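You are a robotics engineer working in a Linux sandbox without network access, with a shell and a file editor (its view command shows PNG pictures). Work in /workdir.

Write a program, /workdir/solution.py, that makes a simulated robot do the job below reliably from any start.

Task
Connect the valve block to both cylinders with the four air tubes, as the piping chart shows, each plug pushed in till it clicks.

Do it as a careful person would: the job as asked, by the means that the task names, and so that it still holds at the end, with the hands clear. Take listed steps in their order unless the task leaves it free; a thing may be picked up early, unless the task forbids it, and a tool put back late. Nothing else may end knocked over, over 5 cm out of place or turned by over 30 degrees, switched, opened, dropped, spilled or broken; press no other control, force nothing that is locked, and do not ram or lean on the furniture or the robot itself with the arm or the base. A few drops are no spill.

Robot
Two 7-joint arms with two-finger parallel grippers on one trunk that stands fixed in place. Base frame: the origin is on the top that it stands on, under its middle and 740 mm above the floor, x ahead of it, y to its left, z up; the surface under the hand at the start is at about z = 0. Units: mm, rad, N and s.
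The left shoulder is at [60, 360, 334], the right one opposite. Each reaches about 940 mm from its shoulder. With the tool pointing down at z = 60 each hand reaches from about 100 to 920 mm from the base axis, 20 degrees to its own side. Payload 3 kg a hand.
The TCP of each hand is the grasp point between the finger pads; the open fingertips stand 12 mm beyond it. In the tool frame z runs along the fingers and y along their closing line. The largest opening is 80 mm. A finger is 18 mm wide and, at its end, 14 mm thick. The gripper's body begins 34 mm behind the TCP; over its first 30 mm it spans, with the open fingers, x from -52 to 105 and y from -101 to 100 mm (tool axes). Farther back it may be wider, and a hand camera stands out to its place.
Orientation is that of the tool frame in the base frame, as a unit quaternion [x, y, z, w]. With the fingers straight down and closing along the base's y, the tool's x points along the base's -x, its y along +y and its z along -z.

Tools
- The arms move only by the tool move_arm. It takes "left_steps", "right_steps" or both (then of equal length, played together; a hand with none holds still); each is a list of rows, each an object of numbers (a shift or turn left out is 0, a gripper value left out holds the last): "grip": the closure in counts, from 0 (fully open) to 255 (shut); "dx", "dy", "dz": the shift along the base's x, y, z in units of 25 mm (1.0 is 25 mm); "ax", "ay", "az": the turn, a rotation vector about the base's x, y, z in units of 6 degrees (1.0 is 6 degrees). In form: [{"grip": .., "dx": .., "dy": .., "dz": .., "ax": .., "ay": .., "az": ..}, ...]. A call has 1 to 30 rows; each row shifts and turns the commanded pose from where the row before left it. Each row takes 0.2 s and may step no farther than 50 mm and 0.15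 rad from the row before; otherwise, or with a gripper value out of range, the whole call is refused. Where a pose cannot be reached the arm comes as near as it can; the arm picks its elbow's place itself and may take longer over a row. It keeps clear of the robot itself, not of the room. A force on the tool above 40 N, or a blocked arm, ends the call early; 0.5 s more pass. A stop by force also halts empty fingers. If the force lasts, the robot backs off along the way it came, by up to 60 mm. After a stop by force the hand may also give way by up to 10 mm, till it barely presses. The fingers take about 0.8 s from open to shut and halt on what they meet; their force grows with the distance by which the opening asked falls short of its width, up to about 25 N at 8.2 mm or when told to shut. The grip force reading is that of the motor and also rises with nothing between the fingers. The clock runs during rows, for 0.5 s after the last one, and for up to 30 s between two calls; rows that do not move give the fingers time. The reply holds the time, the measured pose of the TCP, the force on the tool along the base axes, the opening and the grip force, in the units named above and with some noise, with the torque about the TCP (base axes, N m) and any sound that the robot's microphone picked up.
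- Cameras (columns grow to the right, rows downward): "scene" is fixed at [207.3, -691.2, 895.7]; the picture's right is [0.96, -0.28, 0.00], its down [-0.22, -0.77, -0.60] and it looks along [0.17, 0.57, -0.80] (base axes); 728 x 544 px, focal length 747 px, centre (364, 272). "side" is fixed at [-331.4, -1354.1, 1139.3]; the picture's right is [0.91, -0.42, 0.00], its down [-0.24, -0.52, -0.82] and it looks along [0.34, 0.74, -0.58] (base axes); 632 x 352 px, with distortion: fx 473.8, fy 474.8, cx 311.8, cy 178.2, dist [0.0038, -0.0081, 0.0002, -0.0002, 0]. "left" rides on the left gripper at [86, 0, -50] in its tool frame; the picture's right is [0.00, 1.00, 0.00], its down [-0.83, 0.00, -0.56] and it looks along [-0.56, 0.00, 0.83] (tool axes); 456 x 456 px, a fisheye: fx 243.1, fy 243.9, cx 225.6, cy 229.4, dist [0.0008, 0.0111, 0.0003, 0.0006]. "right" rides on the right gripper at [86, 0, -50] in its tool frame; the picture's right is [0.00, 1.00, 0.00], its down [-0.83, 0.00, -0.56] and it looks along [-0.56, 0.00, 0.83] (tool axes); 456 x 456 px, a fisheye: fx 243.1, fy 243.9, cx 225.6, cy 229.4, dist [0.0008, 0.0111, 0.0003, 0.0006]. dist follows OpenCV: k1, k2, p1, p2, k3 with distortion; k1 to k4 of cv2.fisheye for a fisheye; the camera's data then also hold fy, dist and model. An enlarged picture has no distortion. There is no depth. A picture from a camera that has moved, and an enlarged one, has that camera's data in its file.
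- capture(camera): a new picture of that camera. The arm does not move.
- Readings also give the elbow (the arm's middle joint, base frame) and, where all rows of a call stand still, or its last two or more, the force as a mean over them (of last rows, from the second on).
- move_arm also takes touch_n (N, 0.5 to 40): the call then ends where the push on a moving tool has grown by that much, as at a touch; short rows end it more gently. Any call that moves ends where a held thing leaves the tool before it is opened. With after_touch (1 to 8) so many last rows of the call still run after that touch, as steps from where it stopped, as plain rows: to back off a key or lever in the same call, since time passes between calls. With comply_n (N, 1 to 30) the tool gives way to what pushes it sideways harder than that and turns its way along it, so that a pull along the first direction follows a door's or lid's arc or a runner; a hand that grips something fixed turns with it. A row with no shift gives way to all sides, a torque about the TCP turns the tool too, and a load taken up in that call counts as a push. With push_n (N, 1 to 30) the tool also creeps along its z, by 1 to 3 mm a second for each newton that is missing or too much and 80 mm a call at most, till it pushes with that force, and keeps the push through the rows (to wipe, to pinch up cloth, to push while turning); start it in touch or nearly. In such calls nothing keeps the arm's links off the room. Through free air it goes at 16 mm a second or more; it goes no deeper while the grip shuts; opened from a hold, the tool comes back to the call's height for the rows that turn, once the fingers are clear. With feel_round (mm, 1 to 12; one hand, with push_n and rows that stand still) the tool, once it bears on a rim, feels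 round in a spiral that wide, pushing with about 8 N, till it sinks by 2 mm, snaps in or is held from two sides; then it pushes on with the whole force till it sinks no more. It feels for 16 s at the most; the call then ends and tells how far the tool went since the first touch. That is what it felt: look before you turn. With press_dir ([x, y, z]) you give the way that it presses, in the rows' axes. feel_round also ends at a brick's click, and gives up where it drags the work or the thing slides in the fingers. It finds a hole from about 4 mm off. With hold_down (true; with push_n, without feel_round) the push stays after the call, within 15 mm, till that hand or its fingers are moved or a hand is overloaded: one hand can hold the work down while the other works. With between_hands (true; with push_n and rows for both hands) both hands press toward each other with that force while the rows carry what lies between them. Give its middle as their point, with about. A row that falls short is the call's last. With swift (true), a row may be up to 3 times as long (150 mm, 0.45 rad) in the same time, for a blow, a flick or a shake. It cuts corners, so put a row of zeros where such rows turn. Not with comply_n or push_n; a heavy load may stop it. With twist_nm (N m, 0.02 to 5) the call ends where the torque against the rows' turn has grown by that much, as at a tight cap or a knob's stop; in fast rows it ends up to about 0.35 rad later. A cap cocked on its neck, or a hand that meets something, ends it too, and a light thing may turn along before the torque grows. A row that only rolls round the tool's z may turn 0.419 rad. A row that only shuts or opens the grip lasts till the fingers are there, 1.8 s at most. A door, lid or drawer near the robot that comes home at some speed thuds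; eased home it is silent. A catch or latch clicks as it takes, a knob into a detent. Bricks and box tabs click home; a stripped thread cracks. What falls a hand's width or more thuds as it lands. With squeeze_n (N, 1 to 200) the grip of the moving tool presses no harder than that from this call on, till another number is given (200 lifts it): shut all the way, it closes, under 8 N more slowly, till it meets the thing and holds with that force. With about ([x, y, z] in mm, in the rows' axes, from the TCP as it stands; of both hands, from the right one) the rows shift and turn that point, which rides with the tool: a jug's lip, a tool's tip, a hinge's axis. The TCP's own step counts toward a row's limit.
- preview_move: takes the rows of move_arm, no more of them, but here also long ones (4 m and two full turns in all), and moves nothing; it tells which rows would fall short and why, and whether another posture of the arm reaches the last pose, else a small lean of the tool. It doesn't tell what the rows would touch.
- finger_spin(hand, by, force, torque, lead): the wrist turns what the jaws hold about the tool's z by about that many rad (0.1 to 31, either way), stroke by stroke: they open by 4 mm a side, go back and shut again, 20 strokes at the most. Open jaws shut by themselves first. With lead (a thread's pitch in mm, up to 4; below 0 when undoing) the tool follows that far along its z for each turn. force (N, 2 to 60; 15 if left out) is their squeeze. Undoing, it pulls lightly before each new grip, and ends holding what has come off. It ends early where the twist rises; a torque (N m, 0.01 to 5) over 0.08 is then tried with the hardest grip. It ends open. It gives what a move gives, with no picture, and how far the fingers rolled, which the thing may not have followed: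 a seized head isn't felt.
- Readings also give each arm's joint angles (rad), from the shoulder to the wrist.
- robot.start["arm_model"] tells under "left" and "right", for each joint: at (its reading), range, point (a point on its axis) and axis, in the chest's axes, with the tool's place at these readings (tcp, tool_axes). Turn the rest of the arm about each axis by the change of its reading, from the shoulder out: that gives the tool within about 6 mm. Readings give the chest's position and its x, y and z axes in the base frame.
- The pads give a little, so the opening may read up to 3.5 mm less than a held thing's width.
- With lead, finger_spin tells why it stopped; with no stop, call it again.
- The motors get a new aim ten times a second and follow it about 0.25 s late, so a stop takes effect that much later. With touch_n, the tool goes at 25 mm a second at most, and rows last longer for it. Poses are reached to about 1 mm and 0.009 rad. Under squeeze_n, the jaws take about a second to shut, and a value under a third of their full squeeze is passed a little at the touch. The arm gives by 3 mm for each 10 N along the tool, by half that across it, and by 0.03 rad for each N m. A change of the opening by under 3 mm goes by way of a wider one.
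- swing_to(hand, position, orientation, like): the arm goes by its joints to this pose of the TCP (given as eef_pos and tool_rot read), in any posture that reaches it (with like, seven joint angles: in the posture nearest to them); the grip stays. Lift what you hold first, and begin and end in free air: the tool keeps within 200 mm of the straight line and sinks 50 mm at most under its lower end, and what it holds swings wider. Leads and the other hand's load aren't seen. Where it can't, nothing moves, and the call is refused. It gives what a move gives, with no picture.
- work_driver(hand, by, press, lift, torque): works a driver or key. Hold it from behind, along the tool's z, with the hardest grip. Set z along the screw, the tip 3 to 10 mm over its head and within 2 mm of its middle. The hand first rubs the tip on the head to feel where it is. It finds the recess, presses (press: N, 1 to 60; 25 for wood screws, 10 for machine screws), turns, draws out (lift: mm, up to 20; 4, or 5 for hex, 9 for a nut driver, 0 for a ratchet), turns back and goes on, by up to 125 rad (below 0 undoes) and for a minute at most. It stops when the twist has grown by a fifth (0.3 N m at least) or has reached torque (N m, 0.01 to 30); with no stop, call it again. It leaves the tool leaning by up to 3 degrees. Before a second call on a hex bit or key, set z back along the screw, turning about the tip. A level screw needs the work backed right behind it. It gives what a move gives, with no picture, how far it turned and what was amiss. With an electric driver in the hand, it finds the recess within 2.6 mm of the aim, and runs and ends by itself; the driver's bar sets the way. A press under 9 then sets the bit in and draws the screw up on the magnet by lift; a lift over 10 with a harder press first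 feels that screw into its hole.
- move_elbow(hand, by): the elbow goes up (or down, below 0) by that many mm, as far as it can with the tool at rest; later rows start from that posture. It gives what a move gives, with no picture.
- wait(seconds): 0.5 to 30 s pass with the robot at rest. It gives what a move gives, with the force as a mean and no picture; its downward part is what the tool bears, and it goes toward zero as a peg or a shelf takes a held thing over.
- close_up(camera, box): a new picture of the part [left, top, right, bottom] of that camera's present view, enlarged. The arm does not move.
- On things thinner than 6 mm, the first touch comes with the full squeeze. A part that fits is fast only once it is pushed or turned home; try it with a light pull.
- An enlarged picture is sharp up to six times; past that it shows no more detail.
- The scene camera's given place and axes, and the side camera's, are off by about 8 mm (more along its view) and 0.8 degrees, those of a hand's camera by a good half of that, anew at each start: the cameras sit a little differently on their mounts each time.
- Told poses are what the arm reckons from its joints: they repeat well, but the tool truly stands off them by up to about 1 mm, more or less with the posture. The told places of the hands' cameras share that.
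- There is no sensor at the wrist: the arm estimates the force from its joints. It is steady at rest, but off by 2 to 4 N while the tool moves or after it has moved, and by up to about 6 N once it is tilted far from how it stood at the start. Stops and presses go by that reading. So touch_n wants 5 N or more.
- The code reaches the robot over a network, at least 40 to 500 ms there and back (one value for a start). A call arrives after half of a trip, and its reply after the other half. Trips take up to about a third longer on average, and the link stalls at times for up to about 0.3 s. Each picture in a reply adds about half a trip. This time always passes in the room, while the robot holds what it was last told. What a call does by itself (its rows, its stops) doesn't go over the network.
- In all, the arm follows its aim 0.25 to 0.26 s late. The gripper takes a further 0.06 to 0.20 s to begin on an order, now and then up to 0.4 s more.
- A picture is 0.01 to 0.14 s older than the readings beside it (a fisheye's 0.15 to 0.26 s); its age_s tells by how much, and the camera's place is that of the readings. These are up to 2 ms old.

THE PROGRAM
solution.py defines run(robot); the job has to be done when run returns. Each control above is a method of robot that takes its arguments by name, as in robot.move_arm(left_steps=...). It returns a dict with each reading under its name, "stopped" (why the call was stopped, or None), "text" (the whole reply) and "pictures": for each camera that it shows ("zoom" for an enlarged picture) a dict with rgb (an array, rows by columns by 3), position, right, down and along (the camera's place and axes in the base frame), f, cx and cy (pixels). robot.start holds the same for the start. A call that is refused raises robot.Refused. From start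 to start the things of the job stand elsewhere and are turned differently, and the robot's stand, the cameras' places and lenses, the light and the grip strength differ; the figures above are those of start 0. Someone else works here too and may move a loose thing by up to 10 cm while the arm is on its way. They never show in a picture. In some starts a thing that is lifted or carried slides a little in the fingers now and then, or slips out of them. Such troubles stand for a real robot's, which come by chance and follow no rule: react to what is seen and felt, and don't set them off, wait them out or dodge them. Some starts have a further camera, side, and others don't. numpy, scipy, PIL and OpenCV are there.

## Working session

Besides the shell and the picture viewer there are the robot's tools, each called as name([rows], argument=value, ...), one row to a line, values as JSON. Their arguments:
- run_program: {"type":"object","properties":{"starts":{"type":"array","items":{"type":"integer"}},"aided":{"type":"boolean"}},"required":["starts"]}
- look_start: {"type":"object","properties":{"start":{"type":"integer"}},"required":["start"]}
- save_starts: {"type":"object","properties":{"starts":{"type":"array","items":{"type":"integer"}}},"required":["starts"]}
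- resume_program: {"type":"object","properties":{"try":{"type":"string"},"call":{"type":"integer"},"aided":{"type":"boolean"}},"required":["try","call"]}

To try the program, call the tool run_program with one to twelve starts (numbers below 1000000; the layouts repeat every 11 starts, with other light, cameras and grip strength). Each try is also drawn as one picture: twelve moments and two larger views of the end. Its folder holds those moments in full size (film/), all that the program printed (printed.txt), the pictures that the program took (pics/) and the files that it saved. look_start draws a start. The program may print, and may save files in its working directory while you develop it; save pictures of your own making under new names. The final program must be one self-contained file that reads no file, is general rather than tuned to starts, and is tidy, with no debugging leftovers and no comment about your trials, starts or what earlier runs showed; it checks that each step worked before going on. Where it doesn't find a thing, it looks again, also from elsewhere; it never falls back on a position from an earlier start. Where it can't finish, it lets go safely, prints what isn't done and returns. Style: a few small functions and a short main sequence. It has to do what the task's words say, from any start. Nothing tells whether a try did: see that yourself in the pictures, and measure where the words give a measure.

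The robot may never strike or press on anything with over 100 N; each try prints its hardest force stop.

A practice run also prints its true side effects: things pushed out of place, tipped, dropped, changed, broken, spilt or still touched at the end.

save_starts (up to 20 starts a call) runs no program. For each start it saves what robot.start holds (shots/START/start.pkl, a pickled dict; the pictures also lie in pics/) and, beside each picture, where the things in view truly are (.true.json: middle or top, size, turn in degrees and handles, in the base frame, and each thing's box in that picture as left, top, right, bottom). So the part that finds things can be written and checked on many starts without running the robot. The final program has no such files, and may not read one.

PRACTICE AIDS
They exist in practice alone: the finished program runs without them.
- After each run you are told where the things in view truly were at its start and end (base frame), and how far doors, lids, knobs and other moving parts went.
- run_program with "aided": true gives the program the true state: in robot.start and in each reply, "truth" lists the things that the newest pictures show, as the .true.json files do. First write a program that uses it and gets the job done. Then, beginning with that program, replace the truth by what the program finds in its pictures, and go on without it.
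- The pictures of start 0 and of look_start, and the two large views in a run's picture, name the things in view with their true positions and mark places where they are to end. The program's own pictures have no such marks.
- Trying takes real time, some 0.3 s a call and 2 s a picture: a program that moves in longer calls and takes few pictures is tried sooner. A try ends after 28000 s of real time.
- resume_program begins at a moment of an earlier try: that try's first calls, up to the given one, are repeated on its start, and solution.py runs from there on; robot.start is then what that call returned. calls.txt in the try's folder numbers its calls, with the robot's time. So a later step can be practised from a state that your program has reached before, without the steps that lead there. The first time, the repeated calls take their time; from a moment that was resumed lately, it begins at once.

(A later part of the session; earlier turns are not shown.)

```bash
cd /workdir && cat src/e_plan.py src/f_act.py
```

```text
# ---------------------------------------------------------------- choosing the next move

PITCH = 20.0            # lean of the fingers on a plug, which keeps the hand off the valves
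PLUG_OPENING, TUBE_OPENING = 22, 14
HAND = np.array([(x, y, z) for y in np.linspace(-102, 102, 13)
                 for x, z in ((-20, -34), (20, -34), (-30, -60), (30, -60))]
                + [(x, y * side, z) for side in (-1, 1) for x, y, z in
                   ((-52, 16, -42), (-31, 16, -42), (72, 12, -44), (105, 12, -44), (105, 12, -80),
                    (-12, 30, -22), (12, 30, -22), (-9, 16, 12), (9, 16, 12))])


def partner(port):
    return next(b for pairs in CHART.values() for pair in pairs for a, b in (pair, pair[::-1])
                if a == port)


def on_table(point, yaw, pitch):
    """The pose over a point at which the fingertips just clear the table."""
    lean = np.radians(abs(pitch))
    return pose([point[0], point[1], 12 * np.cos(lean) + 9 * np.sin(lean) + 1.3], yaw, pitch)


def on_plug(end, side):
    return on_table(end.rear + 13 * heading(end.yaw), wrap(end.yaw + 80 * side) - 80 * side, PITCH)


def at_port(block, port, gap):
    """The pose that holds a plug in line with a port, with the TCP this far from the face."""
    return pose(block.port(port) - gap * block.inward + 8.3 * UP, block.yaw, PITCH)


def hand_points(poses, points):
    ahead, lean = heading(poses[:, 3]), np.radians(poses[:, 4:])
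    axes = [-np.cos(lean) * ahead - np.sin(lean) * UP, heading(poses[:, 3] + 90),
            np.sin(lean) * ahead - np.cos(lean) * UP]
    return poses[:, None, :3] + np.asarray(points, float) @ np.stack(axes, 1)


def reach_margin(poses, sides):
    """Roughly how far (mm) the hand and wrist stay inside the room that the robot leaves them."""
    points = hand_points(poses, [(0, y, -70) for y in (-80, -40, 0, 40, 80)] + [(58, 0, -70), (0, 0, -197)])
    points = points[..., 0] + 1j * points[..., 1] * sides[:, None]
    hand, wrist = points[:, :-1], points[:, -1]
    return np.min([abs(hand + 11).min(1) - 86, abs(wrist + 80) - 175,
                   abs(hand - (60 - 360j)).min(1) - 136, abs(wrist - (60 - 360j)) - 180,
                   abs(wrist - (60 + 360j)) - 269,
                   3 * (125 - 60 * sides - poses[:, 3])], 0)


def bent_shapes():
    """The curves in which the table's friction holds a tube that is fast at one end."""
    load, way = (a.ravel() for a in np.meshgrid(np.arange(0.5, 7.1, 0.5), np.radians(np.arange(0, 360, 7.5))))
    angles, bend = [0 * load], 0 * load
    for _ in range(LAST - 1):
        bend = bend + load * np.sin(angles[-1] - way) / LAST
        angles.append(angles[-1] + bend / LAST)
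    steps = heading(np.degrees(np.array(angles[::-1]) - angles[-1]).T) * TUBE_LENGTH / LAST
    return np.concatenate([0 * steps[:, :1], steps.cumsum(1)], 1)


BENT = bent_shapes()


def laid(colour, points, port=None):
    """A tube as it would lie along these points, its first end loose or in a port."""
    ends = [End(points[0], bearing(points[0] - points[1]), port=port),
            End(points[-1] * [1, 1, 0] + 7 * UP, bearing(points[-1] - points[-2]))]
    return Tube(colour, ends, points)


class Hold:
    """One way to grip a tube: at its point index, on a plug (end) or on the tube itself."""

    def __init__(self, tube, index, side, grip, end=None):
        self.tube, self.index, self.side, self.grip, self.end = tube, index, side, grip, end
        self.opening = PLUG_OPENING if end else TUBE_OPENING


class Scene:
    """The tubes and obstacles at one look, and how hard each grip among them would be."""

    def __init__(self, table, block, plugged, setbacks):
        self.table, self.block, self.plugged, self.setbacks = table, block, plugged, setbacks
        self.tubes = [t for colour in CHART for t in
                      find_tubes(table, block, colour, [p for p in plugged if plugged[p] == colour])]
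        self.open_tubes = [t for t in self.tubes if len(t.ports) < 2]
        brass = cv2.morphologyEx(table.layers["brass"], cv2.MORPH_OPEN, np.ones((9, 9))) > 0.5
        bulky = cv2.morphologyEx(table.layers["filled"] * table.open * table.seen, cv2.MORPH_OPEN,
                                 np.ones((41, 41))) > 0.7
        tops = np.select([bulky, brass, ~table.seen], [175.0, 42.0, 55.0], -50.0)
        tops[[0, -1]] = tops[:, [0, -1]] = np.float64(55)
        table.layers["top"] = cv2.dilate(tops, np.ones((11, 11)))
        table.layers["gap"] = cv2.distanceTransform((~brass).astype(np.uint8), cv2.DIST_L2, 3)
        self.known = {}

    def collides(self, poses, ports):
        """For each pose, whether the hand would meet the block, its plugs or something else."""
        points = hand_points(poses, HAND)
        depth, along, z = np.moveaxis(self.block.local(points), -1, 0)
        top = self.table.at("top", points)
        for front, width, height in ((-9, 255, 7), (-2, 262, 86), (1, 62, 109), (22, 62, 132)):
            top = np.maximum(top, np.where((depth > front) & (abs(along) < width), height, -50))
        for port in ports:
            top = np.maximum(top, np.where((depth > -46) & (abs(along - PORTS[port]) < 14), 57, -50))
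        return (z < top).any(1)

    def awkwardness(self, poses, sides, ports):
        """The cost of poses whatever the tubes do: 0 is easy, 10 is not possible."""
        margin = reach_margin(poses, sides)
        cost = 2 * ramp(-margin, -35, 15) + 10 * (margin < -15) + 10 * self.collides(poses, ports)
        for side, place, weight in self.setbacks:
            near = np.linalg.norm(poses[:, :2] - place[:2], axis=1) < 12
            cost += weight * (near & (sides == side) & (abs(poses[:, 3:] - place[3:]).max(1) < 15))
        return cost

    def holds(self, tube):
        """A tube's holds, their poses, and their awkwardness now and with all ports filled."""
        if tube not in self.known:
            holds = [Hold(tube, i, side, on_plug(end, side), end) for side in (1, -1)
                     for i, end in zip((0, LAST), tube.ends) if end and not end.port]
            for i in range(LAST // 2 + 1 if tube.ports else 2, LAST - 1, 2):
                for side, pitch in itertools.product((1, -1), (0, 20)):
                    grip = on_table(tube.points[i], tube.tangent(i) % 180 - 90 * (side + 1), pitch)
                    holds.append(Hold(tube, i, side, raised(grip, max(grip[2], tube.points[i, 2] + 3))))
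            poses, sides = np.array([h.grip for h in holds]), np.array([h.side for h in holds])
            self.known[tube] = (holds, poses, self.awkwardness(poses, sides, self.plugged),
                                self.awkwardness(poses, sides, PORTS))
        return self.known[tube]

    def crowding(self, tube, others):
        """For each hold of a tube, the cost of what the other tubes leave no room for."""
        holds, poses = self.holds(tube)[:2]
        balls = np.concatenate([t.solid() for t in others] + [[[1e4, 0, 0, 0]]])
        ahead, aside = (way @ balls[:, :3].T - (way * poses[:, :3]).sum(1, keepdims=True)
                        for way in (heading(poses[:, 3]), heading(poses[:, 3] + 90)))
        high = balls[:, 2] > 16
        back = -10 - high * poses[:, 4:] * 0.8

        def distance(front, half_width):
            return np.maximum(np.maximum(back - ahead, ahead - front), abs(aside) - half_width) - balls[:, 3]

        plug = np.array([[bool(h.end)] for h in holds])
        room = distance(13, np.where(plug, PLUG_OPENING, TUBE_OPENING) / 2 + 14)
        room = np.minimum(room, np.where(plug, distance(33, 4), 99)) - 3 * high
        room[balls[:, 2] + 10 < poses[:, 2:3] - 15] = 99
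        return 4 * ramp(-room.min(1), -3, 5) + 4 * ramp(-room.min(1), 5, 20)

    def bent_from(self, colour, port, points):
        return laid(colour, self.block.collar(port) - points[:, :1] * self.block.inward
                    + points[:, 1:2] * self.block.left, port)

    def ports_for(self, hold, tubes):
        """The ports that a held plug may go into, so that the tube ends as a plain loop."""
        tube = hold.tube
        if tube.ports:
            return [] if partner(tube.ports[0]) in self.plugged else [partner(tube.ports[0])]
        taken = {p for t in tubes for p in t.ports} | set(self.plugged)
        tail = np.sign((tube.points[LAST - hold.index] - tube.points[hold.index]) @ self.block.left)
        ports = [max(pair, key=lambda p: -tail * PORTS[p]) for pair in CHART[tube.colour]
                 if not taken & set(pair)]
        return [p for p in ports if tail * self.block.port(p)[1] + 310 < 240]

    def difficulty(self, tubes):
        """How far this arrangement is from letting each tube be taken and plugged in."""
        handles, plugs = [], []
        for tube in (t for t in tubes if len(t.ports) < 2):
            holds, poses, now, later = self.holds(tube)
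            crowd = self.crowding(tube, [t for t in tubes if t is not tube])
            remote = np.hypot(poses[:, 0] - 150, np.maximum(abs(poses[:, 1]) - 170, 0)) / 100
            handles.append(np.minimum(later + crowd, 10).min() + 0.3 * remote.min())
            plugs.append(min([min(now[i] + crowd[i], 8) + remote[i] for i, h in enumerate(holds)
                              if h.end and self.ports_for(h, tubes)], default=12))
        return sum(handles) + 0.3 * sum(plugs) + min(plugs, default=0)

    def hazard(self, before, after):
        """The cost of a tube's way from one place to another past things that it could upset."""
        a, b = before.solid()[:, :3], after.solid()[:, :3]
        if len(a) != len(b):
            a, b = before.points, after.points
        gaps = [self.table.at("gap", a + (b - a) * f).min() for f in np.linspace(0, 1, 7)]
        outside = max(0, abs(b[:, 1]).max() - 330, -20 - b[:, 0].min())
        return max(0, min(gaps[0], 45) - min(gaps)) / 3 + outside / 40

    def ranked_holds(self, limit):
        found = []
        for tube in self.open_tubes:
            holds, _, now, _ = self.holds(tube)
            costs = now + self.crowding(tube, [t for t in self.tubes if t is not tube])
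            found += [(cost, hold) for cost, hold in zip(costs, holds) if cost < limit]
        return found

    def replaced(self, tube, new):
        return [new if t is tube else t for t in self.tubes]

    def stranded(self):
        """The tubes that no hand could take once the ports have plugs in them."""
        return [t for t in self.open_tubes if self.holds(t)[3].min() > 3]

    def insertions(self, limit):
        """(cost, hold, port) for each plug that can be taken and plugged in now."""
        moves = []
        for cost, hold in self.ranked_holds(limit):
            tube = hold.tube
            for port in self.ports_for(hold, self.tubes) if hold.end else []:
                if tube.ports:
                    moves.append((cost - 100, hold, port))
                    continue
                tube = hold.tube if hold.index == 0 else Tube(tube.colour, tube.ends[::-1], tube.points[::-1])
                shapes = BENT[BENT[:, -1, 1] * (PORTS[partner(port)] - PORTS[port]) > 0]
                depth, along, _ = self.block.local(tube.points[-1]) - self.block.local(self.block.collar(port))
                nearest = np.hypot(shapes[:, -1, 0] + depth, shapes[:, -1, 1] - along).argmin()
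                after = self.bent_from(tube.colour, port, shapes[nearest])
                cost += self.hazard(tube, after) + 0.3 * self.difficulty(self.replaced(hold.tube, after))
                moves.append((cost, hold, port))
        return sorted(moves, key=lambda m: m[0])

    def shifts(self, limit, chance):
        """(cost, hold, pose) for ways to lay a tube elsewhere; a cost under 0 is a gain."""
        holds = self.ranked_holds(limit)
        overhang = [min(h.index, LAST - h.index) * TUBE_LENGTH / LAST for _, h in holds]
        costs = np.array([c for c, _ in holds]) + np.array(overhang) / 100
        odds = np.exp(-2 * costs)
        for tube in self.open_tubes:
            for first_half in (True, False):
                group = np.array([h.tube is tube and (h.index < LAST / 2) == first_half for _, h in holds], bool)
                odds[group] /= odds[group].sum()
        moves, now = [], self.difficulty(self.tubes)
        for k in chance.choice(len(holds), 2500, p=odds / odds.sum()) if holds else []:
            hold = holds[k][1]
            tube, i = hold.tube, hold.index
            if tube.ports:
                after = self.bent_from(tube.colour, tube.ports[0], BENT[chance.integers(len(BENT))])
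            else:
                far = 0 if i > LAST / 2 else LAST
                goal = np.array([chance.uniform(70, 215), chance.uniform(-240, 240), 3])
                way = (goal - tube.points[far]) / np.linalg.norm(goal - tube.points[far]) * np.sign(i - far)
                after = laid(tube.colour, goal + np.outer(SHARE - SHARE[i], way) * TUBE_LENGTH)
            turn = wrap(after.tangent(i) - tube.tangent(i))
            offset = Rotation.from_euler("z", turn, degrees=True).apply(hold.grip[:3] - tube.points[i])
            put = pose(after.points[i] + offset + 3 * UP, hold.grip[3] + turn, hold.grip[4])
            cost = costs[k] + abs(turn) / 60 + np.linalg.norm(put[:2] - hold.grip[:2]) / 400
            if abs(turn) < 80 and reach_margin(put[None], np.array([hold.side]))[0] > 0 and len(moves) < 400:
                cost += self.awkwardness(put[None], np.array([hold.side]), self.plugged)[0]
                if cost < 10:
                    gain = now - self.difficulty(self.replaced(tube, after))
                    moves.append((0.4 * cost + self.hazard(tube, after) - gain, hold, put))
                    del self.known[after]
        return sorted(moves, key=lambda m: m[0])

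    def sweeps(self, tubes):
        """(cost, hold, pose) for ways to rake one of these tubes away from the block."""
        moves = []
        for tube, i, (side, yaw) in itertools.product(tubes, range(2, LAST - 1, 2), ((1, -180), (-1, 175))):
            depth, along, _ = self.block.local(tube.points[i])
            behind = min(depth + 11, -17)
            place = tube.points[i] + (behind - depth) * self.block.inward
            start = on_table(place, self.block.yaw + yaw, -38)
            stop = start - [*((behind + 135) * self.block.inward), 0, 0]
            if behind < -125:
                continue
            cost = self.awkwardness(np.array([start, stop]), np.array([side, side]), self.plugged).max()
            cost += (depth + 11 - behind) / 2 + min(i, LAST - i) / 12
            for other in (t for t in self.tubes if t is not tube):
                d, a, z = self.block.local(other.solid()[:, :3]).T
                lane = (abs(a - along) < 22) & (d < behind + 16)
                cost += 5 * (lane & (d > depth)).any() + (2 + 8 * bool(other.ports)) * (lane & (d > -160)).any()
            pivot = tube.points[0 if i > LAST / 2 else LAST]
            lever = np.linalg.norm(tube.points - pivot, axis=1) / np.linalg.norm(tube.points[i] - pivot)
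            cost += self.hazard(tube, laid(tube.colour, tube.points + np.outer(lever, (stop - start)[:3])))
            moves.append((cost, Hold(tube, i, side, start), stop))
        return sorted((m for m in moves if m[0] < 10), key=lambda m: m[0])


# ---------------------------------------------------------------- doing the moves

HOVER, CARRY = 130.0, 115.0
SURVEY = ([25, 75, 225, 275], [127, 75, 327, 275], [226, 75, 426, 275])


def way_to(grip):
    return [pose([max(grip[0], 190), grip[1], 200], *grip[3:]), raised(grip, HOVER)]


def way_to_port(grip, block, port):
    ready = at_port(block, port, 48)
    return [raised(grip, CARRY), pose([max(grip[0], 180), grip[1], CARRY], *grip[3:]),
            raised(ready, CARRY), ready]


def way_across(hold, put):
    overhang = min(hold.index, LAST - hold.index) * TUBE_LENGTH / LAST
    height = np.clip(30 + 0.8 * overhang, 80, 180)
    return [raised(hold.grip, height), raised(put, height), put]


class Job:
    def __init__(self, robot):
        self.arms = {1: Arm(robot, "left"), -1: Arm(robot, "right")}
        self.arm = None
        self.plugged = {}       # port: colour of the tube in it
        self.setbacks = []      # (side, pose, weight) of grips that were out of reach or failed
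        self.chance = np.random.default_rng(0)

    def get_ready(self):
        """Lift the hands, then find the block with each hand's camera."""
        for arm in self.arms.values():
            arm.go(pose([*arm.pose()[:2] - [60, 0], 420], 0, 0))
        self.arms[-1].park()
        return all(self.locate_block(side) for side in (1, -1))

    def use(self, side):
        if self.arm is not self.arms[side]:
            if self.arm:
                self.arm.park()
            self.arm = self.arms[side]
            self.arm.swing(LOOK, LOOK_JOINTS)
        return self.arm

    def locate_block(self, side):
        arm = self.use(side)
        for aside in (0, -60, 60):
            arm.go(LOOK + [0, aside, 0, 0, 0])
            pictures = [arm.picture()]
            block = find_block(View(pictures[0]))
            if block:
                x, y = min(block.middle[0] - 75, 300), block.middle[1] / 2
                for place in ([x - 20, y, 190, 0, 0], [x, y + 70, 130, -35, 0],
                              [x, y, 110, 0, PITCH], [x, y - 70, 130, 35, 0]):
                    arm.go(np.array(place))
                    pictures.append(arm.picture())
                self.stand_back()
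                fit = calibrate(pictures, block)
                if fit:
                    arm.block, arm.mount = fit
                    return True
        return False

    def stand_back(self):
        arm = self.arm
        here = arm.pose()
        arm.go(*way_to(here)[::-1], LOOK)
        arm.swing(LOOK, LOOK_JOINTS)

    def survey(self, aside=0):
        arm = self.arm
        arm.go(LOOK + [0, aside, 0, 0, 0])
        views = [View(arm.picture(box), arm.mount) for box in SURVEY]
        table = Map(views, arm.block, 6, (-60, -500), (arm.block.middle[0] + 30, 380))
        return Scene(table, arm.block, self.plugged, self.setbacks)

    def first_in_reach(self, moves, way):
        """The first of these moves whose whole way one arm can go, with that arm at hand."""
        for move in moves[:25]:
            hold, goal = move[1:]
            arm = self.use(hold.side)
            if not arm.can_reach(*way_to(hold.grip), hold.grip):
                self.setbacks.append((hold.side, hold.grip, 10))
            elif arm.can_reach(*way_to(hold.grip), hold.grip, *way(hold, goal)):
                return hold, goal
        return None

    def aim(self, hold):
        """Hover over a hold and look again. Gives the grip, or None if the tube isn't there."""
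        arm, tube = self.arm, hold.tube
        arm.go(*way_to(hold.grip))
        arm.grip(hold.opening)
        spot = tube.points[hold.index] if not hold.end else hold.grip[:3] * [1, 1, 0] + 7 * UP
        u, v = np.clip(View(arm.picture(), arm.mount).pixel(spot), 100, 355).astype(int).tolist()
        view = View(arm.picture([u - 100, v - 100, u + 100, v + 100]), arm.mount)
        near = Map([view], arm.block, spot[2], spot[:2] - 75, spot[:2] + 75)
        if hold.end:
            ends = [e for e in near.plugs(tube.colour, near.open) if e.score > 0.35
                    and np.linalg.norm(e.rear - hold.end.rear) < 14 and abs(wrap(e.yaw - hold.end.yaw)) < 25]
            return on_plug(ends[0], hold.side) if ends else None
        aside, turn = (a.reshape(-1, 1) for a in np.meshgrid(np.arange(-9, 9.1, 0.5), np.arange(-20, 21, 4)))
        yaws = tube.tangent(hold.index) + turn
        lines = (spot + aside[..., None] * heading(yaws + 90)
                 + np.arange(-10, 11, 2)[:, None] * heading(yaws))
        near.layers["soft"] = blur(near.layers[tube.colour], 2)
        fit = near.at("soft", lines).mean(1) - 0.005 * abs(aside[:, 0])
        if fit.max() < 0.4:
            return None
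        return hold.grip + [*(lines[fit.argmax()].mean(0) - spot), 0, 0]

    def lower(self, grip):
        """Bring the fingers down to a grip. Gives whether they got there."""
        arm = self.arm
        if arm.go(raised(grip, 70)):
            return False
        on_top = grip[2] > on_table(grip, *grip[3:])[2] + 1
        arm.go(grip - [0, 0, 0 if on_top else 5, 0, 0], step=4, touch_n=7)
        if arm.pose()[2] > grip[2] + 1.5:
            arm.go(grip - [0, 0, 1, 0, 0], step=2, touch_n=8)
        if arm.pose()[2] > grip[2] + 2.5:
            return False
        arm.run([row(UP * (not on_top))])
        return True

    def take(self, hold):
        """Grip a hold. Gives whether the right thing is between the fingers."""
        grip = self.aim(hold)
        if grip is not None and self.lower(grip):
            low, high = (12, 17.5) if hold.end else (2.5, 8)
            if low < self.arm.grip(0) < high:
                hold.grip = self.arm.pose()
                return True
            self.arm.grip(hold.opening)
        self.setbacks.append((hold.side, hold.grip, 1.5))
        return False

    def holding(self, hold):
        return self.arm.read("opening") > (11 if hold.end else 2)

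    def shift(self, hold, put):
        """Lay a tube down elsewhere."""
        if self.take(hold):
            *over, put = way_across(hold, put)
            if not self.arm.go(*over, step=20):
                self.arm.go(put, step=5, touch_n=8)
            self.arm.grip(hold.opening + 2)

    def sweep(self, hold, stop):
        """Rake a tube away from the block with the shut fingers."""
        arm = self.arm
        arm.go(*way_to(hold.grip))
        arm.grip(0)
        self.lower(hold.grip)
        if arm.pose()[2] < hold.grip[2] + 8:
            arm.go(raised(stop, arm.pose()[2]), step=5, touch_n=12)
        self.setbacks.append((hold.side, hold.grip, 1.5))

    def push_home(self, port):
        """Push the held plug into its port. Gives whether it clicked and holds."""
        arm = self.arm
        home = at_port(arm.block, port, 13)
        arm.go(home, step=2, touch_n=22)
        clicked = arm.heard("snap")
        if not clicked and arm.block.local(arm.pose()[:3])[0] < -27:
            arm.run([row()] * 3, push_n=22, feel_round=6, press_dir=arm.block.inward.tolist())
            clicked = arm.heard("snap")
        if not clicked and arm.block.local(arm.pose()[:3])[0] > -27:
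            clicked = bool(arm.run([row(-arm.block.inward)] * 6, touch_n=5)) and not arm.heard("pop")
        if clicked:
            arm.run([row(arm.block.inward)] * 6, touch_n=16)
        return clicked

    def plug_in(self, hold, port):
        arm = self.arm
        if not self.take(hold):
            return
        way = way_to_port(hold.grip, arm.block, port)
        stopped = arm.go(*way[:-1], step=25) or arm.go(way[-1], step=5, touch_n=12)
        if not stopped and self.holding(hold):
            arm.go(way[-1])
            if self.push_home(port):
                self.plugged[port] = hold.tube.colour
                arm.grip(PLUG_OPENING + 2)
                return
            arm.go(way[-1], step=5)
        if self.holding(hold):
            arm.go(*([raised(arm.pose(), CARRY)] + way[1::-1]), step=25)
            arm.go(hold.grip + [0, 0, 2, 0, 0], step=5, touch_n=8)
        arm.grip(PLUG_OPENING + 2)

    def next_move(self, scene, stalls):
        """Do the most useful thing that this scene allows. Gives whether there was one."""
        limit = 2.0 + 0.7 * stalls
        stranded = scene.stranded() if stalls < 6 else []
        insertions = [m for m in scene.insertions(limit) if set(stranded) <= {m[1].tube} or m[0] < -50]
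        to_port = lambda hold, port: way_to_port(hold.grip, self.arm.block, port) + [at_port(self.arm.block, port, 14)]
        move = self.first_in_reach(insertions, to_port)
        if move:
            return self.plug_in(*move) or True
        scene.known.clear()
        shifts = scene.shifts(limit + 1, self.chance)
        for moves, way, act in (([m for m in shifts if m[0] < -4], way_across, self.shift),
                                (scene.sweeps(scene.stranded()), lambda hold, stop: [stop], self.sweep),
                                (shifts, way_across, self.shift)):
            move = self.first_in_reach(moves, way)
            if move:
                return act(*move) or True
        return False


def run(robot):
    job = Job(robot)
    if not job.get_ready():
        print("Not done: the valve block was not found.")
        return
    stalls = 0
    for _ in range(40):
        scene = job.survey()
        if len(job.plugged) == len(PORTS):
            break
        before = len(job.plugged)
        job.next_move(scene, stalls // 2)
        job.stand_back()
        stalls = 0 if len(job.plugged) > before else stalls + 1
    print("plugged", len(job.plugged))
```

```bash
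cd /workdir && cat dev/dbg.py dev/wrap.py dev/t_map.py dev/t_plan.py dev/e13.py dev/e14.py mont.py; ls runs | tail -50; ls v | head -80
```

```text
def draw_map(views,table,tubes,extra=(),sc=1.0):
    G=table.points; im=np.zeros(G.shape,np.float32); best=np.zeros(G.shape[:2])
    for v in views:
        rgb,ins=v.sample(G); m=ins>best; im[m]=rgb[m]; best[m]=ins[m]
    im=np.ascontiguousarray(np.clip(im*(150/max(60,np.median(im[best>0].mean(-1))))**0.7,0,255).astype(np.uint8)[::-1,::-1,::-1])
    H,W=im.shape[:2]
    if sc!=1: im=cv2.resize(im,None,fx=sc,fy=sc,interpolation=cv2.INTER_CUBIC)
    def px(p):
        q=np.asarray(p,float)[...,:2]-table.low
        return np.round(np.stack([(W-0.5-q[...,1])*sc-0.5,(H-0.5-q[...,0])*sc-0.5],-1)).astype(np.int32)
    cols=[(0,255,255),(0,255,0),(255,0,255),(0,0,255)]
    for k,t in enumerate(tubes):
        cv2.polylines(im,[px(table.eye.onto(t.points,table.z))],False,cols[k%4],1)
        for e in t.ends:
            if e:
                r=table.eye.onto(e.rear,table.z)
                u,n=heading(e.yaw),heading(e.yaw+90)
                cv2.polylines(im,[px(np.array([r-9*n,r+9*n,r+9*n+32*u,r+48*u,r-9*n+32*u]))],True,cols[k%4],1)
                cv2.putText(im,'%.2f'%e.score,tuple(int(a) for a in px(r)+[0,-12]),0,0.4,cols[k%4],1)
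    for poly in extra: cv2.polylines(im,[px(np.array(poly))],False,(255,255,255),1)
    return im

# ===== practice-only wrapper =====
import pickle,time,traceback
np.set_printoptions(precision=1,suppress=True,linewidth=200)
_log=open('log.txt','a'); _n=[0]; _J=[None]
def log(*a):
    j=_J[0]; t=j.arm.reply['time_s'] if j and j.arm else 0
    print('%6.1f'%t,*a,file=_log,flush=True)
def _wrap(cls,name,post=None,pre=None):
    f=getattr(cls,name)
    def g(self,*a,**k):
        if pre: pre(self,*a,**k)
        r=f(self,*a,**k)
        if post: post(self,r,*a,**k)
        return r
    setattr(cls,name,g)
_last={}
_mapinit=Map.__init__
def _mi(self,views,*a): _mapinit(self,views,*a); self.views=views; _last['map']=self
Map.__init__=_mi
def _nm(t): return '%s%s'%(t.colour[:3],_last['scene'].tubes.index(t) if t in _last['scene'].tubes else '?')
def _pic(self,box=None):
    r=self.robot.capture(camera=self.name) if box is None else self.robot.close_up(camera=self.name,box=box)
    _last['truth']=r.get('truth'); return r['pictures'][self.name if box is None else 'zoom']
Arm.picture=_pic
def _survey(self,sc,*a,**k):
    _n[0]+=1; _last['scene']=sc
    cv2.imwrite('m%02d.jpg'%_n[0],draw_map(sc.table.views,sc.table,sc.tubes))
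    pickle.dump(dict(pics=[v.picture for v in sc.table.views],mount=self.arm.mount,block=self.arm.block.pose,plugged=dict(self.plugged),truth=_last['truth'],setbacks=list(self.setbacks)),open('m%02d.pkl'%_n[0],'wb'))
    log('#%d'%_n[0],self.arm.name,'cpu %.0f'%time.process_time(),' | '.join(_nm(t)+' '+' '.join('-' if not e else e.port or '(%d,%d,%d;%.1f)'%(*e.rear[:2],e.yaw,e.score) for e in t.ends) for t in sc.tubes))
_wrap(Job,'survey',_survey)
_wrap(Job,'get_ready',pre=lambda s:_J.__setitem__(0,s))
_wrap(Job,'locate_block',lambda s,r,side:log('block',side,r and s.arm.block.pose))
for _k in ('shift','sweep','plug_in'):
    _wrap(Job,_k,pre=lambda s,h,g,_k=_k:log('  ',_k.upper(),_nm(h.tube),h.index,s.arm.name,h.grip,'->',g))
def _aim(s,r,h):
    m=_last['map']; ex=[]
    if r is not None:
        u,n=heading(r[3]),heading(r[3]+90); w=h.opening/2
        ex=[[r[:3]+a*u+sg*b*n for a,b in ((-6,w),(12,w),(12,w+14),(-6,w+14),(-6,w))] for sg in (1,-1)]
    cv2.imwrite('a%02d.jpg'%_n[0],draw_map(m.views,m,[],ex,2.5))
    pickle.dump(dict(pics=[v.picture for v in m.views],mount=s.arm.mount,block=s.arm.block.pose,truth=_last['truth'],grip=h.grip,colour=h.tube.colour,end=h.end and (h.end.rear,h.end.yaw)),open('a%02d.pkl'%_n[0],'wb'))
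    log('     aim',None if r is None else r-h.grip)
_wrap(Job,'aim',_aim)
_wrap(Job,'lower',lambda s,r,g:r or log('     lower failed',s.arm.pose(),g))
def _hand(s,tag):
    if not INHAND: return
    a=s.arm; pic=a.picture([176,280,276,380]); p=a.pose()
    cv2.imwrite('%s%02d.jpg'%(tag,_n[0]),pic['rgb'][::-1,::-1,::-1])
    T=[t for t in _last['truth'] or [] if 'tube plug' in t['name']]; rel=None
    if T:
        t=min(T,key=lambda t:np.linalg.norm(np.array(t['centre'])-p[:3])); d=np.array(t['centre'])-p[:3]
        rel=(np.array([d@heading(p[3]),d@heading(p[3]+90),d[2]]),t.get('tilt'))
    pickle.dump(dict(pic=pic,mount=a.mount,pose=p,rel=rel,block=a.block.pose),open('%s%02d.pkl'%(tag,_n[0]),'wb'))
    log('     inhand',tag,rel)
def _take(s,r,h):
    log('     take',r,'op',s.arm.read('opening'),'z %.1f'%s.arm.pose()[2])
    if r and h.end: _hand(s,'g')
_wrap(Job,'take',_take)
_wrap(Job,'push_home',lambda s,r,p:log('     push_home',p,r,s.arm.block.local(s.arm.pose()[:3])),pre=lambda s,p:_hand(s,'p'))
def _run(s,r,rows,**k):
    h=s.reply.get('heard')
    if h or (r and 'as much as was asked' not in r): log('       heard',h,'stop',r and r[:110],s.pose(),k)
_wrap(Arm,'run',_run)
_wrap(Arm,'can_reach',lambda s,r,*p:r or log('     unreachable',s.name,len(p),p[2],p[-1]))
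_main=run
def run(robot):
    try: _main(robot)
    except Exception:
        log(traceback.format_exc()); raise
import pickle,sys,time
exec(''.join(open(f).read() for f in ['src/a_head.py','src/b_cam.py','src/c_map.py','src/d_arm.py','src/e_plan.py','dev/dbg.py']))
def rd(i): return 'runs/011_start0' if i==0 else 'runs/012_start%d'%i
L=lambda f: pickle.load(open(f,'rb'))['pic']
cal=pickle.load(open('dev/cal.pkl','rb'))
for i in map(int,sys.argv[2:]):
    h=sys.argv[1]
    block=Block(cal[i,h][0])
    views=[View(L(rd(i)+'/%s_z%d.pkl'%(h,k)),cal[i,h][1]) for k in range(3)]
    t=time.time()
    sc=Scene(Map(views,block,6,(-60,-500),(350,380)),block,{},[])
    print(i,time.time()-t)
    cv2.imwrite('v/L%d.png'%i,draw_map(views,sc.table,sc.tubes))
import pickle,sys,time
exec(''.join(open(f).read() for f in ['src/a_head.py','src/b_cam.py','src/c_map.py','src/d_arm.py','src/e_plan.py','dev/dbg.py']))
np.set_printoptions(precision=0,suppress=True,linewidth=160)
def rd(i): return 'runs/011_start0' if i==0 else 'runs/012_start%d'%i
L=lambda f: pickle.load(open(f,'rb'))['pic']
cal=pickle.load(open('dev/cal.pkl','rb'))
for i in map(int,sys.argv[2:]):
    h=sys.argv[1]
    t=time.time()
    block=Block(cal[i,h][0])
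    views=[View(L(rd(i)+'/%s_z%d.pkl'%(h,k)),cal[i,h][1]) for k in range(3)]
    sc=Scene(Map(views,block,6,(-60,-500),(350,380)),block,{},[])
    nm=lambda t:'%s%d'%(t.colour[:3],sc.tubes.index(t))
    print(i,'tubes',[(nm(t),[e and e.rear[:2].astype(int).tolist() for e in t.ends]) for t in sc.tubes],'stranded',[nm(t) for t in sc.stranded()],'diff %.1f'%sc.difficulty(sc.tubes))
    for c,hd,p in sc.insertions(2.5)[:2]: print('   ins %.1f'%c,nm(hd.tube),hd.side,hd.grip,p)
    for c,hd,p in sc.shifts(2.5,np.random.default_rng(0))[:1]: print('   shift %.1f'%c,nm(hd.tube),hd.index,hd.side,hd.grip,p)
    for c,hd,p in sc.sweeps(sc.stranded())[:1]: print('   sweep %.1f'%c,nm(hd.tube),hd.index,hd.side,hd.grip,p)
    print('   %.1fs'%(time.time()-t))
import time,os,pickle
np.set_printoptions(precision=1,suppress=True,linewidth=200)
START=int(os.getcwd().split('start')[-1])
_f=open('log.txt','a')
def log(*a): print(*a,file=_f,flush=True)
def lift(robot):
    L,R=Arm(robot,'left'),Arm(robot,'right')
    for a in (R,L):
        p=a.pose(); a.go(pose([p[0]-60,p[1],420],0,0))
    return L,R
def scan(robot,k,n):
    L,a=lift(robot); L.park(); out={}
    G=list(itertools.product((0,20),(30,60,90,120,150),(20,50,80,110,140,170,200),(-40,20,80,120,160,200,240,280)))
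    a.swing(LOOK,LOOK_JOINTS)
    for j in np.random.default_rng(0).permutation(len(G))[k::n]:
        p,yw,x,y=G[j]; g=pose([x,y,32],yw,p); w=way_to(g)
        if not a.can_reach(*w,raised(g,15)): out[G[j]]=None; continue
        r=a.go(*w,raised(g,70)) or a.go(g,step=5,touch_n=8) or a.run([row()]*3)
        out[G[j]]=(r,a.pose(),a.read('joint angles'),a.read('elbow'))
        a.go(*way_to(a.pose())[::-1]); a.swing(LOOK,LOOK_JOINTS)
        pickle.dump(out,open('scan.pkl','wb'))
def parks(robot):
    L,R=lift(robot); L.park()
    for q1,q2,q4 in ((-1.05,-0.2,2.1),(-1.57,-0.2,2.1),(-2.2,-0.2,2.1),(-2.8,-0.2,2.1),(-0.5,-0.8,1.9),(0,-0.9,1.7),(0.3,-0.9,1.7)):
        m=robot.start['arm_model']['right']; q=[q1,q2,0,q4,0,np.pi-q2-q4 if q2>-0.5 else 1.6,0]
        p=np.array(m['tcp'],float); Q=Rotation.from_matrix(np.array(m['tool_axes']).T)
        for i in range(6,-1,-1):
            T=Rotation.from_rotvec(np.array(m['axis'][i])*(q[i]-m['at'][i])); o=np.array(m['point'][i]); p=o+T.apply(p-o); Q=T*Q
        p=p+[0,0,334]
        try:
            L.park()
            R.reply=robot.swing_to(hand='right',position=p.tolist(),orientation=Q.as_quat().tolist(),like=q)
            L.swing(LOOK,LOOK_JOINTS)
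        except robot.Refused as e: log('refused',q,p,str(e)[:150]); continue
        log('park',q,p,R.read('joint angles'),R.read('elbow'))
        for z in (54,115):
            res=[]
            for pit in (-10,0,10,20):
                xs=[x for x in range(325,240,-10) if L.can_reach(pose([325,-150,170],0,pit),pose([325,-336,z],0,pit),pose([x,-336,z],0,pit))]
                res.append((pit,min(xs) if xs else None))
            log('   z',z,res)
    log(robot.preview_move(left_steps=L.rows([pose([325,-150,170],0,0),pose([325,-336,54],0,0),pose([250,-336,54],0,0)],40))['text'][:400])
def tr(a,tag,col):
    T=a.robot.capture(camera='scene')
    cv2.imwrite(tag+'.png',T['pictures']['scene']['rgb'][...,::-1])
    log(tag,a.pose(),'op',a.read('opening'),'F',a.read('ft_force'),a.reply['stopped'],a.reply.get('heard'),[([int(v) for v in t['centre']],t.get('tilt')) for t in T['truth'] if t['name']==col+' tube plug'])
def lower(self,grip):
    arm=self.arm
    arm.go(raised(grip,grip[2]+25)); arm.go(grip,step=5,touch_n=8); return arm.pose()[2]<grip[2]+2
Job.lower=lower
def hang(robot,index):
    j=Job(robot); L,R=lift(robot); j.arms={1:L,-1:R}; R.park(); j.locate_block(1); a=L
    sc=j.survey(); cv2.imwrite('m0.jpg',draw_map([sc.table.eye],sc.table,sc.tubes))
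    t=min((t for t in sc.tubes if t.colour=='blue'),key=lambda t:abs(t.points[:,0].mean()-165))
    if t.points[0,1]>t.points[-1,1]: t=Tube(t.colour,t.ends[::-1],t.points[::-1])
    h=Hold(t,0,1,on_plug(t.ends[0],1),t.ends[0]) if index==0 else Hold(t,index,1,on_table(t.points[index],t.tangent(index)-180,20))
    log('take',j.take(h)); g=h.grip; tr(a,'t0','blue')
    u=heading(g[3]); d=t.points[-1]-g[:3]; d[2]=0; d/=np.linalg.norm(d)
    for z,s in ((100,10),(200,50),(280,110),(340,170),(400,200),(450,200)):
        a.go(pose(g[:3]*[1,1,0]+s*d+z*UP,*g[3:]),step=20); a.run([row()]*3); tr(a,'z%d'%z,'blue')
    a.go(pose([190,-20,450],-90,20),step=15); tr(a,'over','blue'); a.run([row()]*5); tr(a,'over2','blue')
    for z,s in ((380,0),(330,10),(280,50),(200,115),(100,165)):
        a.go(pose([190,-20-s,z],-90,20),step=15); tr(a,'d%d'%z,'blue')
    if index==0:
        a.go(pose([240,-170,115],-45,20),raised(at_port(a.block,'STOPPER OUT',48),115),step=20); tr(a,'e0','blue')
        a.go(at_port(a.block,'STOPPER OUT',48),step=10); log(j.push_home('STOPPER OUT')); j.plugged['STOPPER OUT']='blue'
        a.grip(24); a.go(at_port(a.block,'STOPPER OUT',32),step=5); tr(a,'e1','blue')
    else:
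        a.go(pose([190,-200,20],-90,20),step=15); a.grip(16); tr(a,'e1','blue')
    j.stand_back(); sc=j.survey(); cv2.imwrite('m1.jpg',draw_map([sc.table.eye],sc.table,sc.tubes)); tr(a,'end','blue')
def run(robot):
    t0=time.time()
    if START==3: parks(robot)
    elif START==4: hang(robot,0)
    elif START==7: hang(robot,8)
    else: scan(robot,START-20,9)
    log('real',time.time()-t0)
import time,os,pickle
np.set_printoptions(precision=1,suppress=True,linewidth=200)
START=int(os.getcwd().split('start')[-1])
_f=open('log.txt','a')
def log(*a): print(*a,file=_f,flush=True)
def why(a,*poses):
    rows = next(r for r in (a.rows(poses, s, s / 3) for s in (40,60, 90, 135, 200, 400)) if len(r) <= 30)
    t=a.robot.preview_move(left_steps=rows)['text']
    return '.' if 'every row is in reach' in t else 'B' if "robot's body" in t else 'O' if 'other arm' in t else 'J'
def run(robot):
    L,R=Arm(robot,'left'),Arm(robot,'right')
    for a in (R,L):
        p=a.pose(); a.go(pose([p[0]-60,p[1],420],0,0))
    if START==4: R.go(pose([380,-380,600],0,0))
    elif START==5: R.go(pose([380,-380,600],0,0),pose([290,-220,850],30,42))
    else: R.park()
    log(R.pose(),R.read('joint angles'),R.read('elbow'))
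    L.swing(LOOK,LOOK_JOINTS)
    ys=list(range(-160,-341,-20)); log('ys',ys)
    for p in (0,20):
        for x in (220,190,160,120,80,40):
            log(p,'%3d'%x,*[''.join(why(L,pose([200,max(y,-150),200],yaw,p),pose([x,y,110],yaw,p),pose([x,y,15],yaw,p)) for y in ys) for yaw in (-60,-80,-100,-120)])
    ys=list(range(200,-281,-40)); log('ys',ys)
    for yaw,z in ((-90,460),(-90,300),(-90,120),(-150,460),(-230,460),(-230,250)):
        log(yaw,z,*[''.join(why(L,pose([230,0,z],yaw,20),pose([x,y,z],yaw,20)) for y in ys) for x in (260,200,140)])
import sys,cv2,numpy as np
out=sys.argv[1]; cols=int(sys.argv[2]); sc=float(sys.argv[3]); fs=sys.argv[4:]
ims=[]
for f in fs:
    i=cv2.imread(f)
    if i is None: print('missing',f); continue
    if i.shape[0]==i.shape[1]==456: i=cv2.rotate(i,cv2.ROTATE_180)
    i=cv2.resize(i,None,fx=sc,fy=sc,interpolation=cv2.INTER_CUBIC if sc>1 else cv2.INTER_AREA)
    cv2.putText(i,f.split('/')[-1][:-4],(4,14),0,0.5,(0,255,255),1); ims.append(i)
H=max(i.shape[0] for i in ims);W=max(i.shape[1] for i in ims)
rows=(len(ims)+cols-1)//cols
M=np.zeros((rows*H,cols*W,3),np.uint8)
for k,i in enumerate(ims): M[k//cols*H:k//cols*H+i.shape[0],k%cols*W:k%cols*W+i.shape[1]]=i
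cv2.imwrite(out,M)
002_start1
003_start7
004_start7
005_start7
006_start7
007_start7
008_start7
009_start7
010_start7
011_start0
012_start1
012_start10
012_start2
012_start3
012_start4
012_start5
012_start6
012_start7
012_start8
012_start9
013_start1
013_start2
013_start3
013_start4
013_start5
013_start6
013_start7
014_start7
015_start10
015_start4
015_start7
016_start3
017_start20
017_start21
017_start22
017_start23
017_start24
017_start25
017_start26
017_start27
017_start28
017_start3
017_start4
017_start7
018_start3
018_start4
019_start4
020_start4
020_start5
020_start6
L0.png
L1.png
L10.png
L2.png
L3.png
L4.png
L5.png
L6.png
L7.png
L8.png
L9.png
a.png
b.png
l.png
m.png
o.png
sc0.png
sc1.png
sc2.png
```

```bash
cd /workdir && python mont.py v/a.png 2 0.95 v/L0.png v/L1.png v/L2.png v/L3.png v/L4.png v/L5.png && python mont.py v/b.png 2 0.95 v/L6.png v/L7.png v/L8.png v/L9.png v/L10.png
```

```text
(no output)
```

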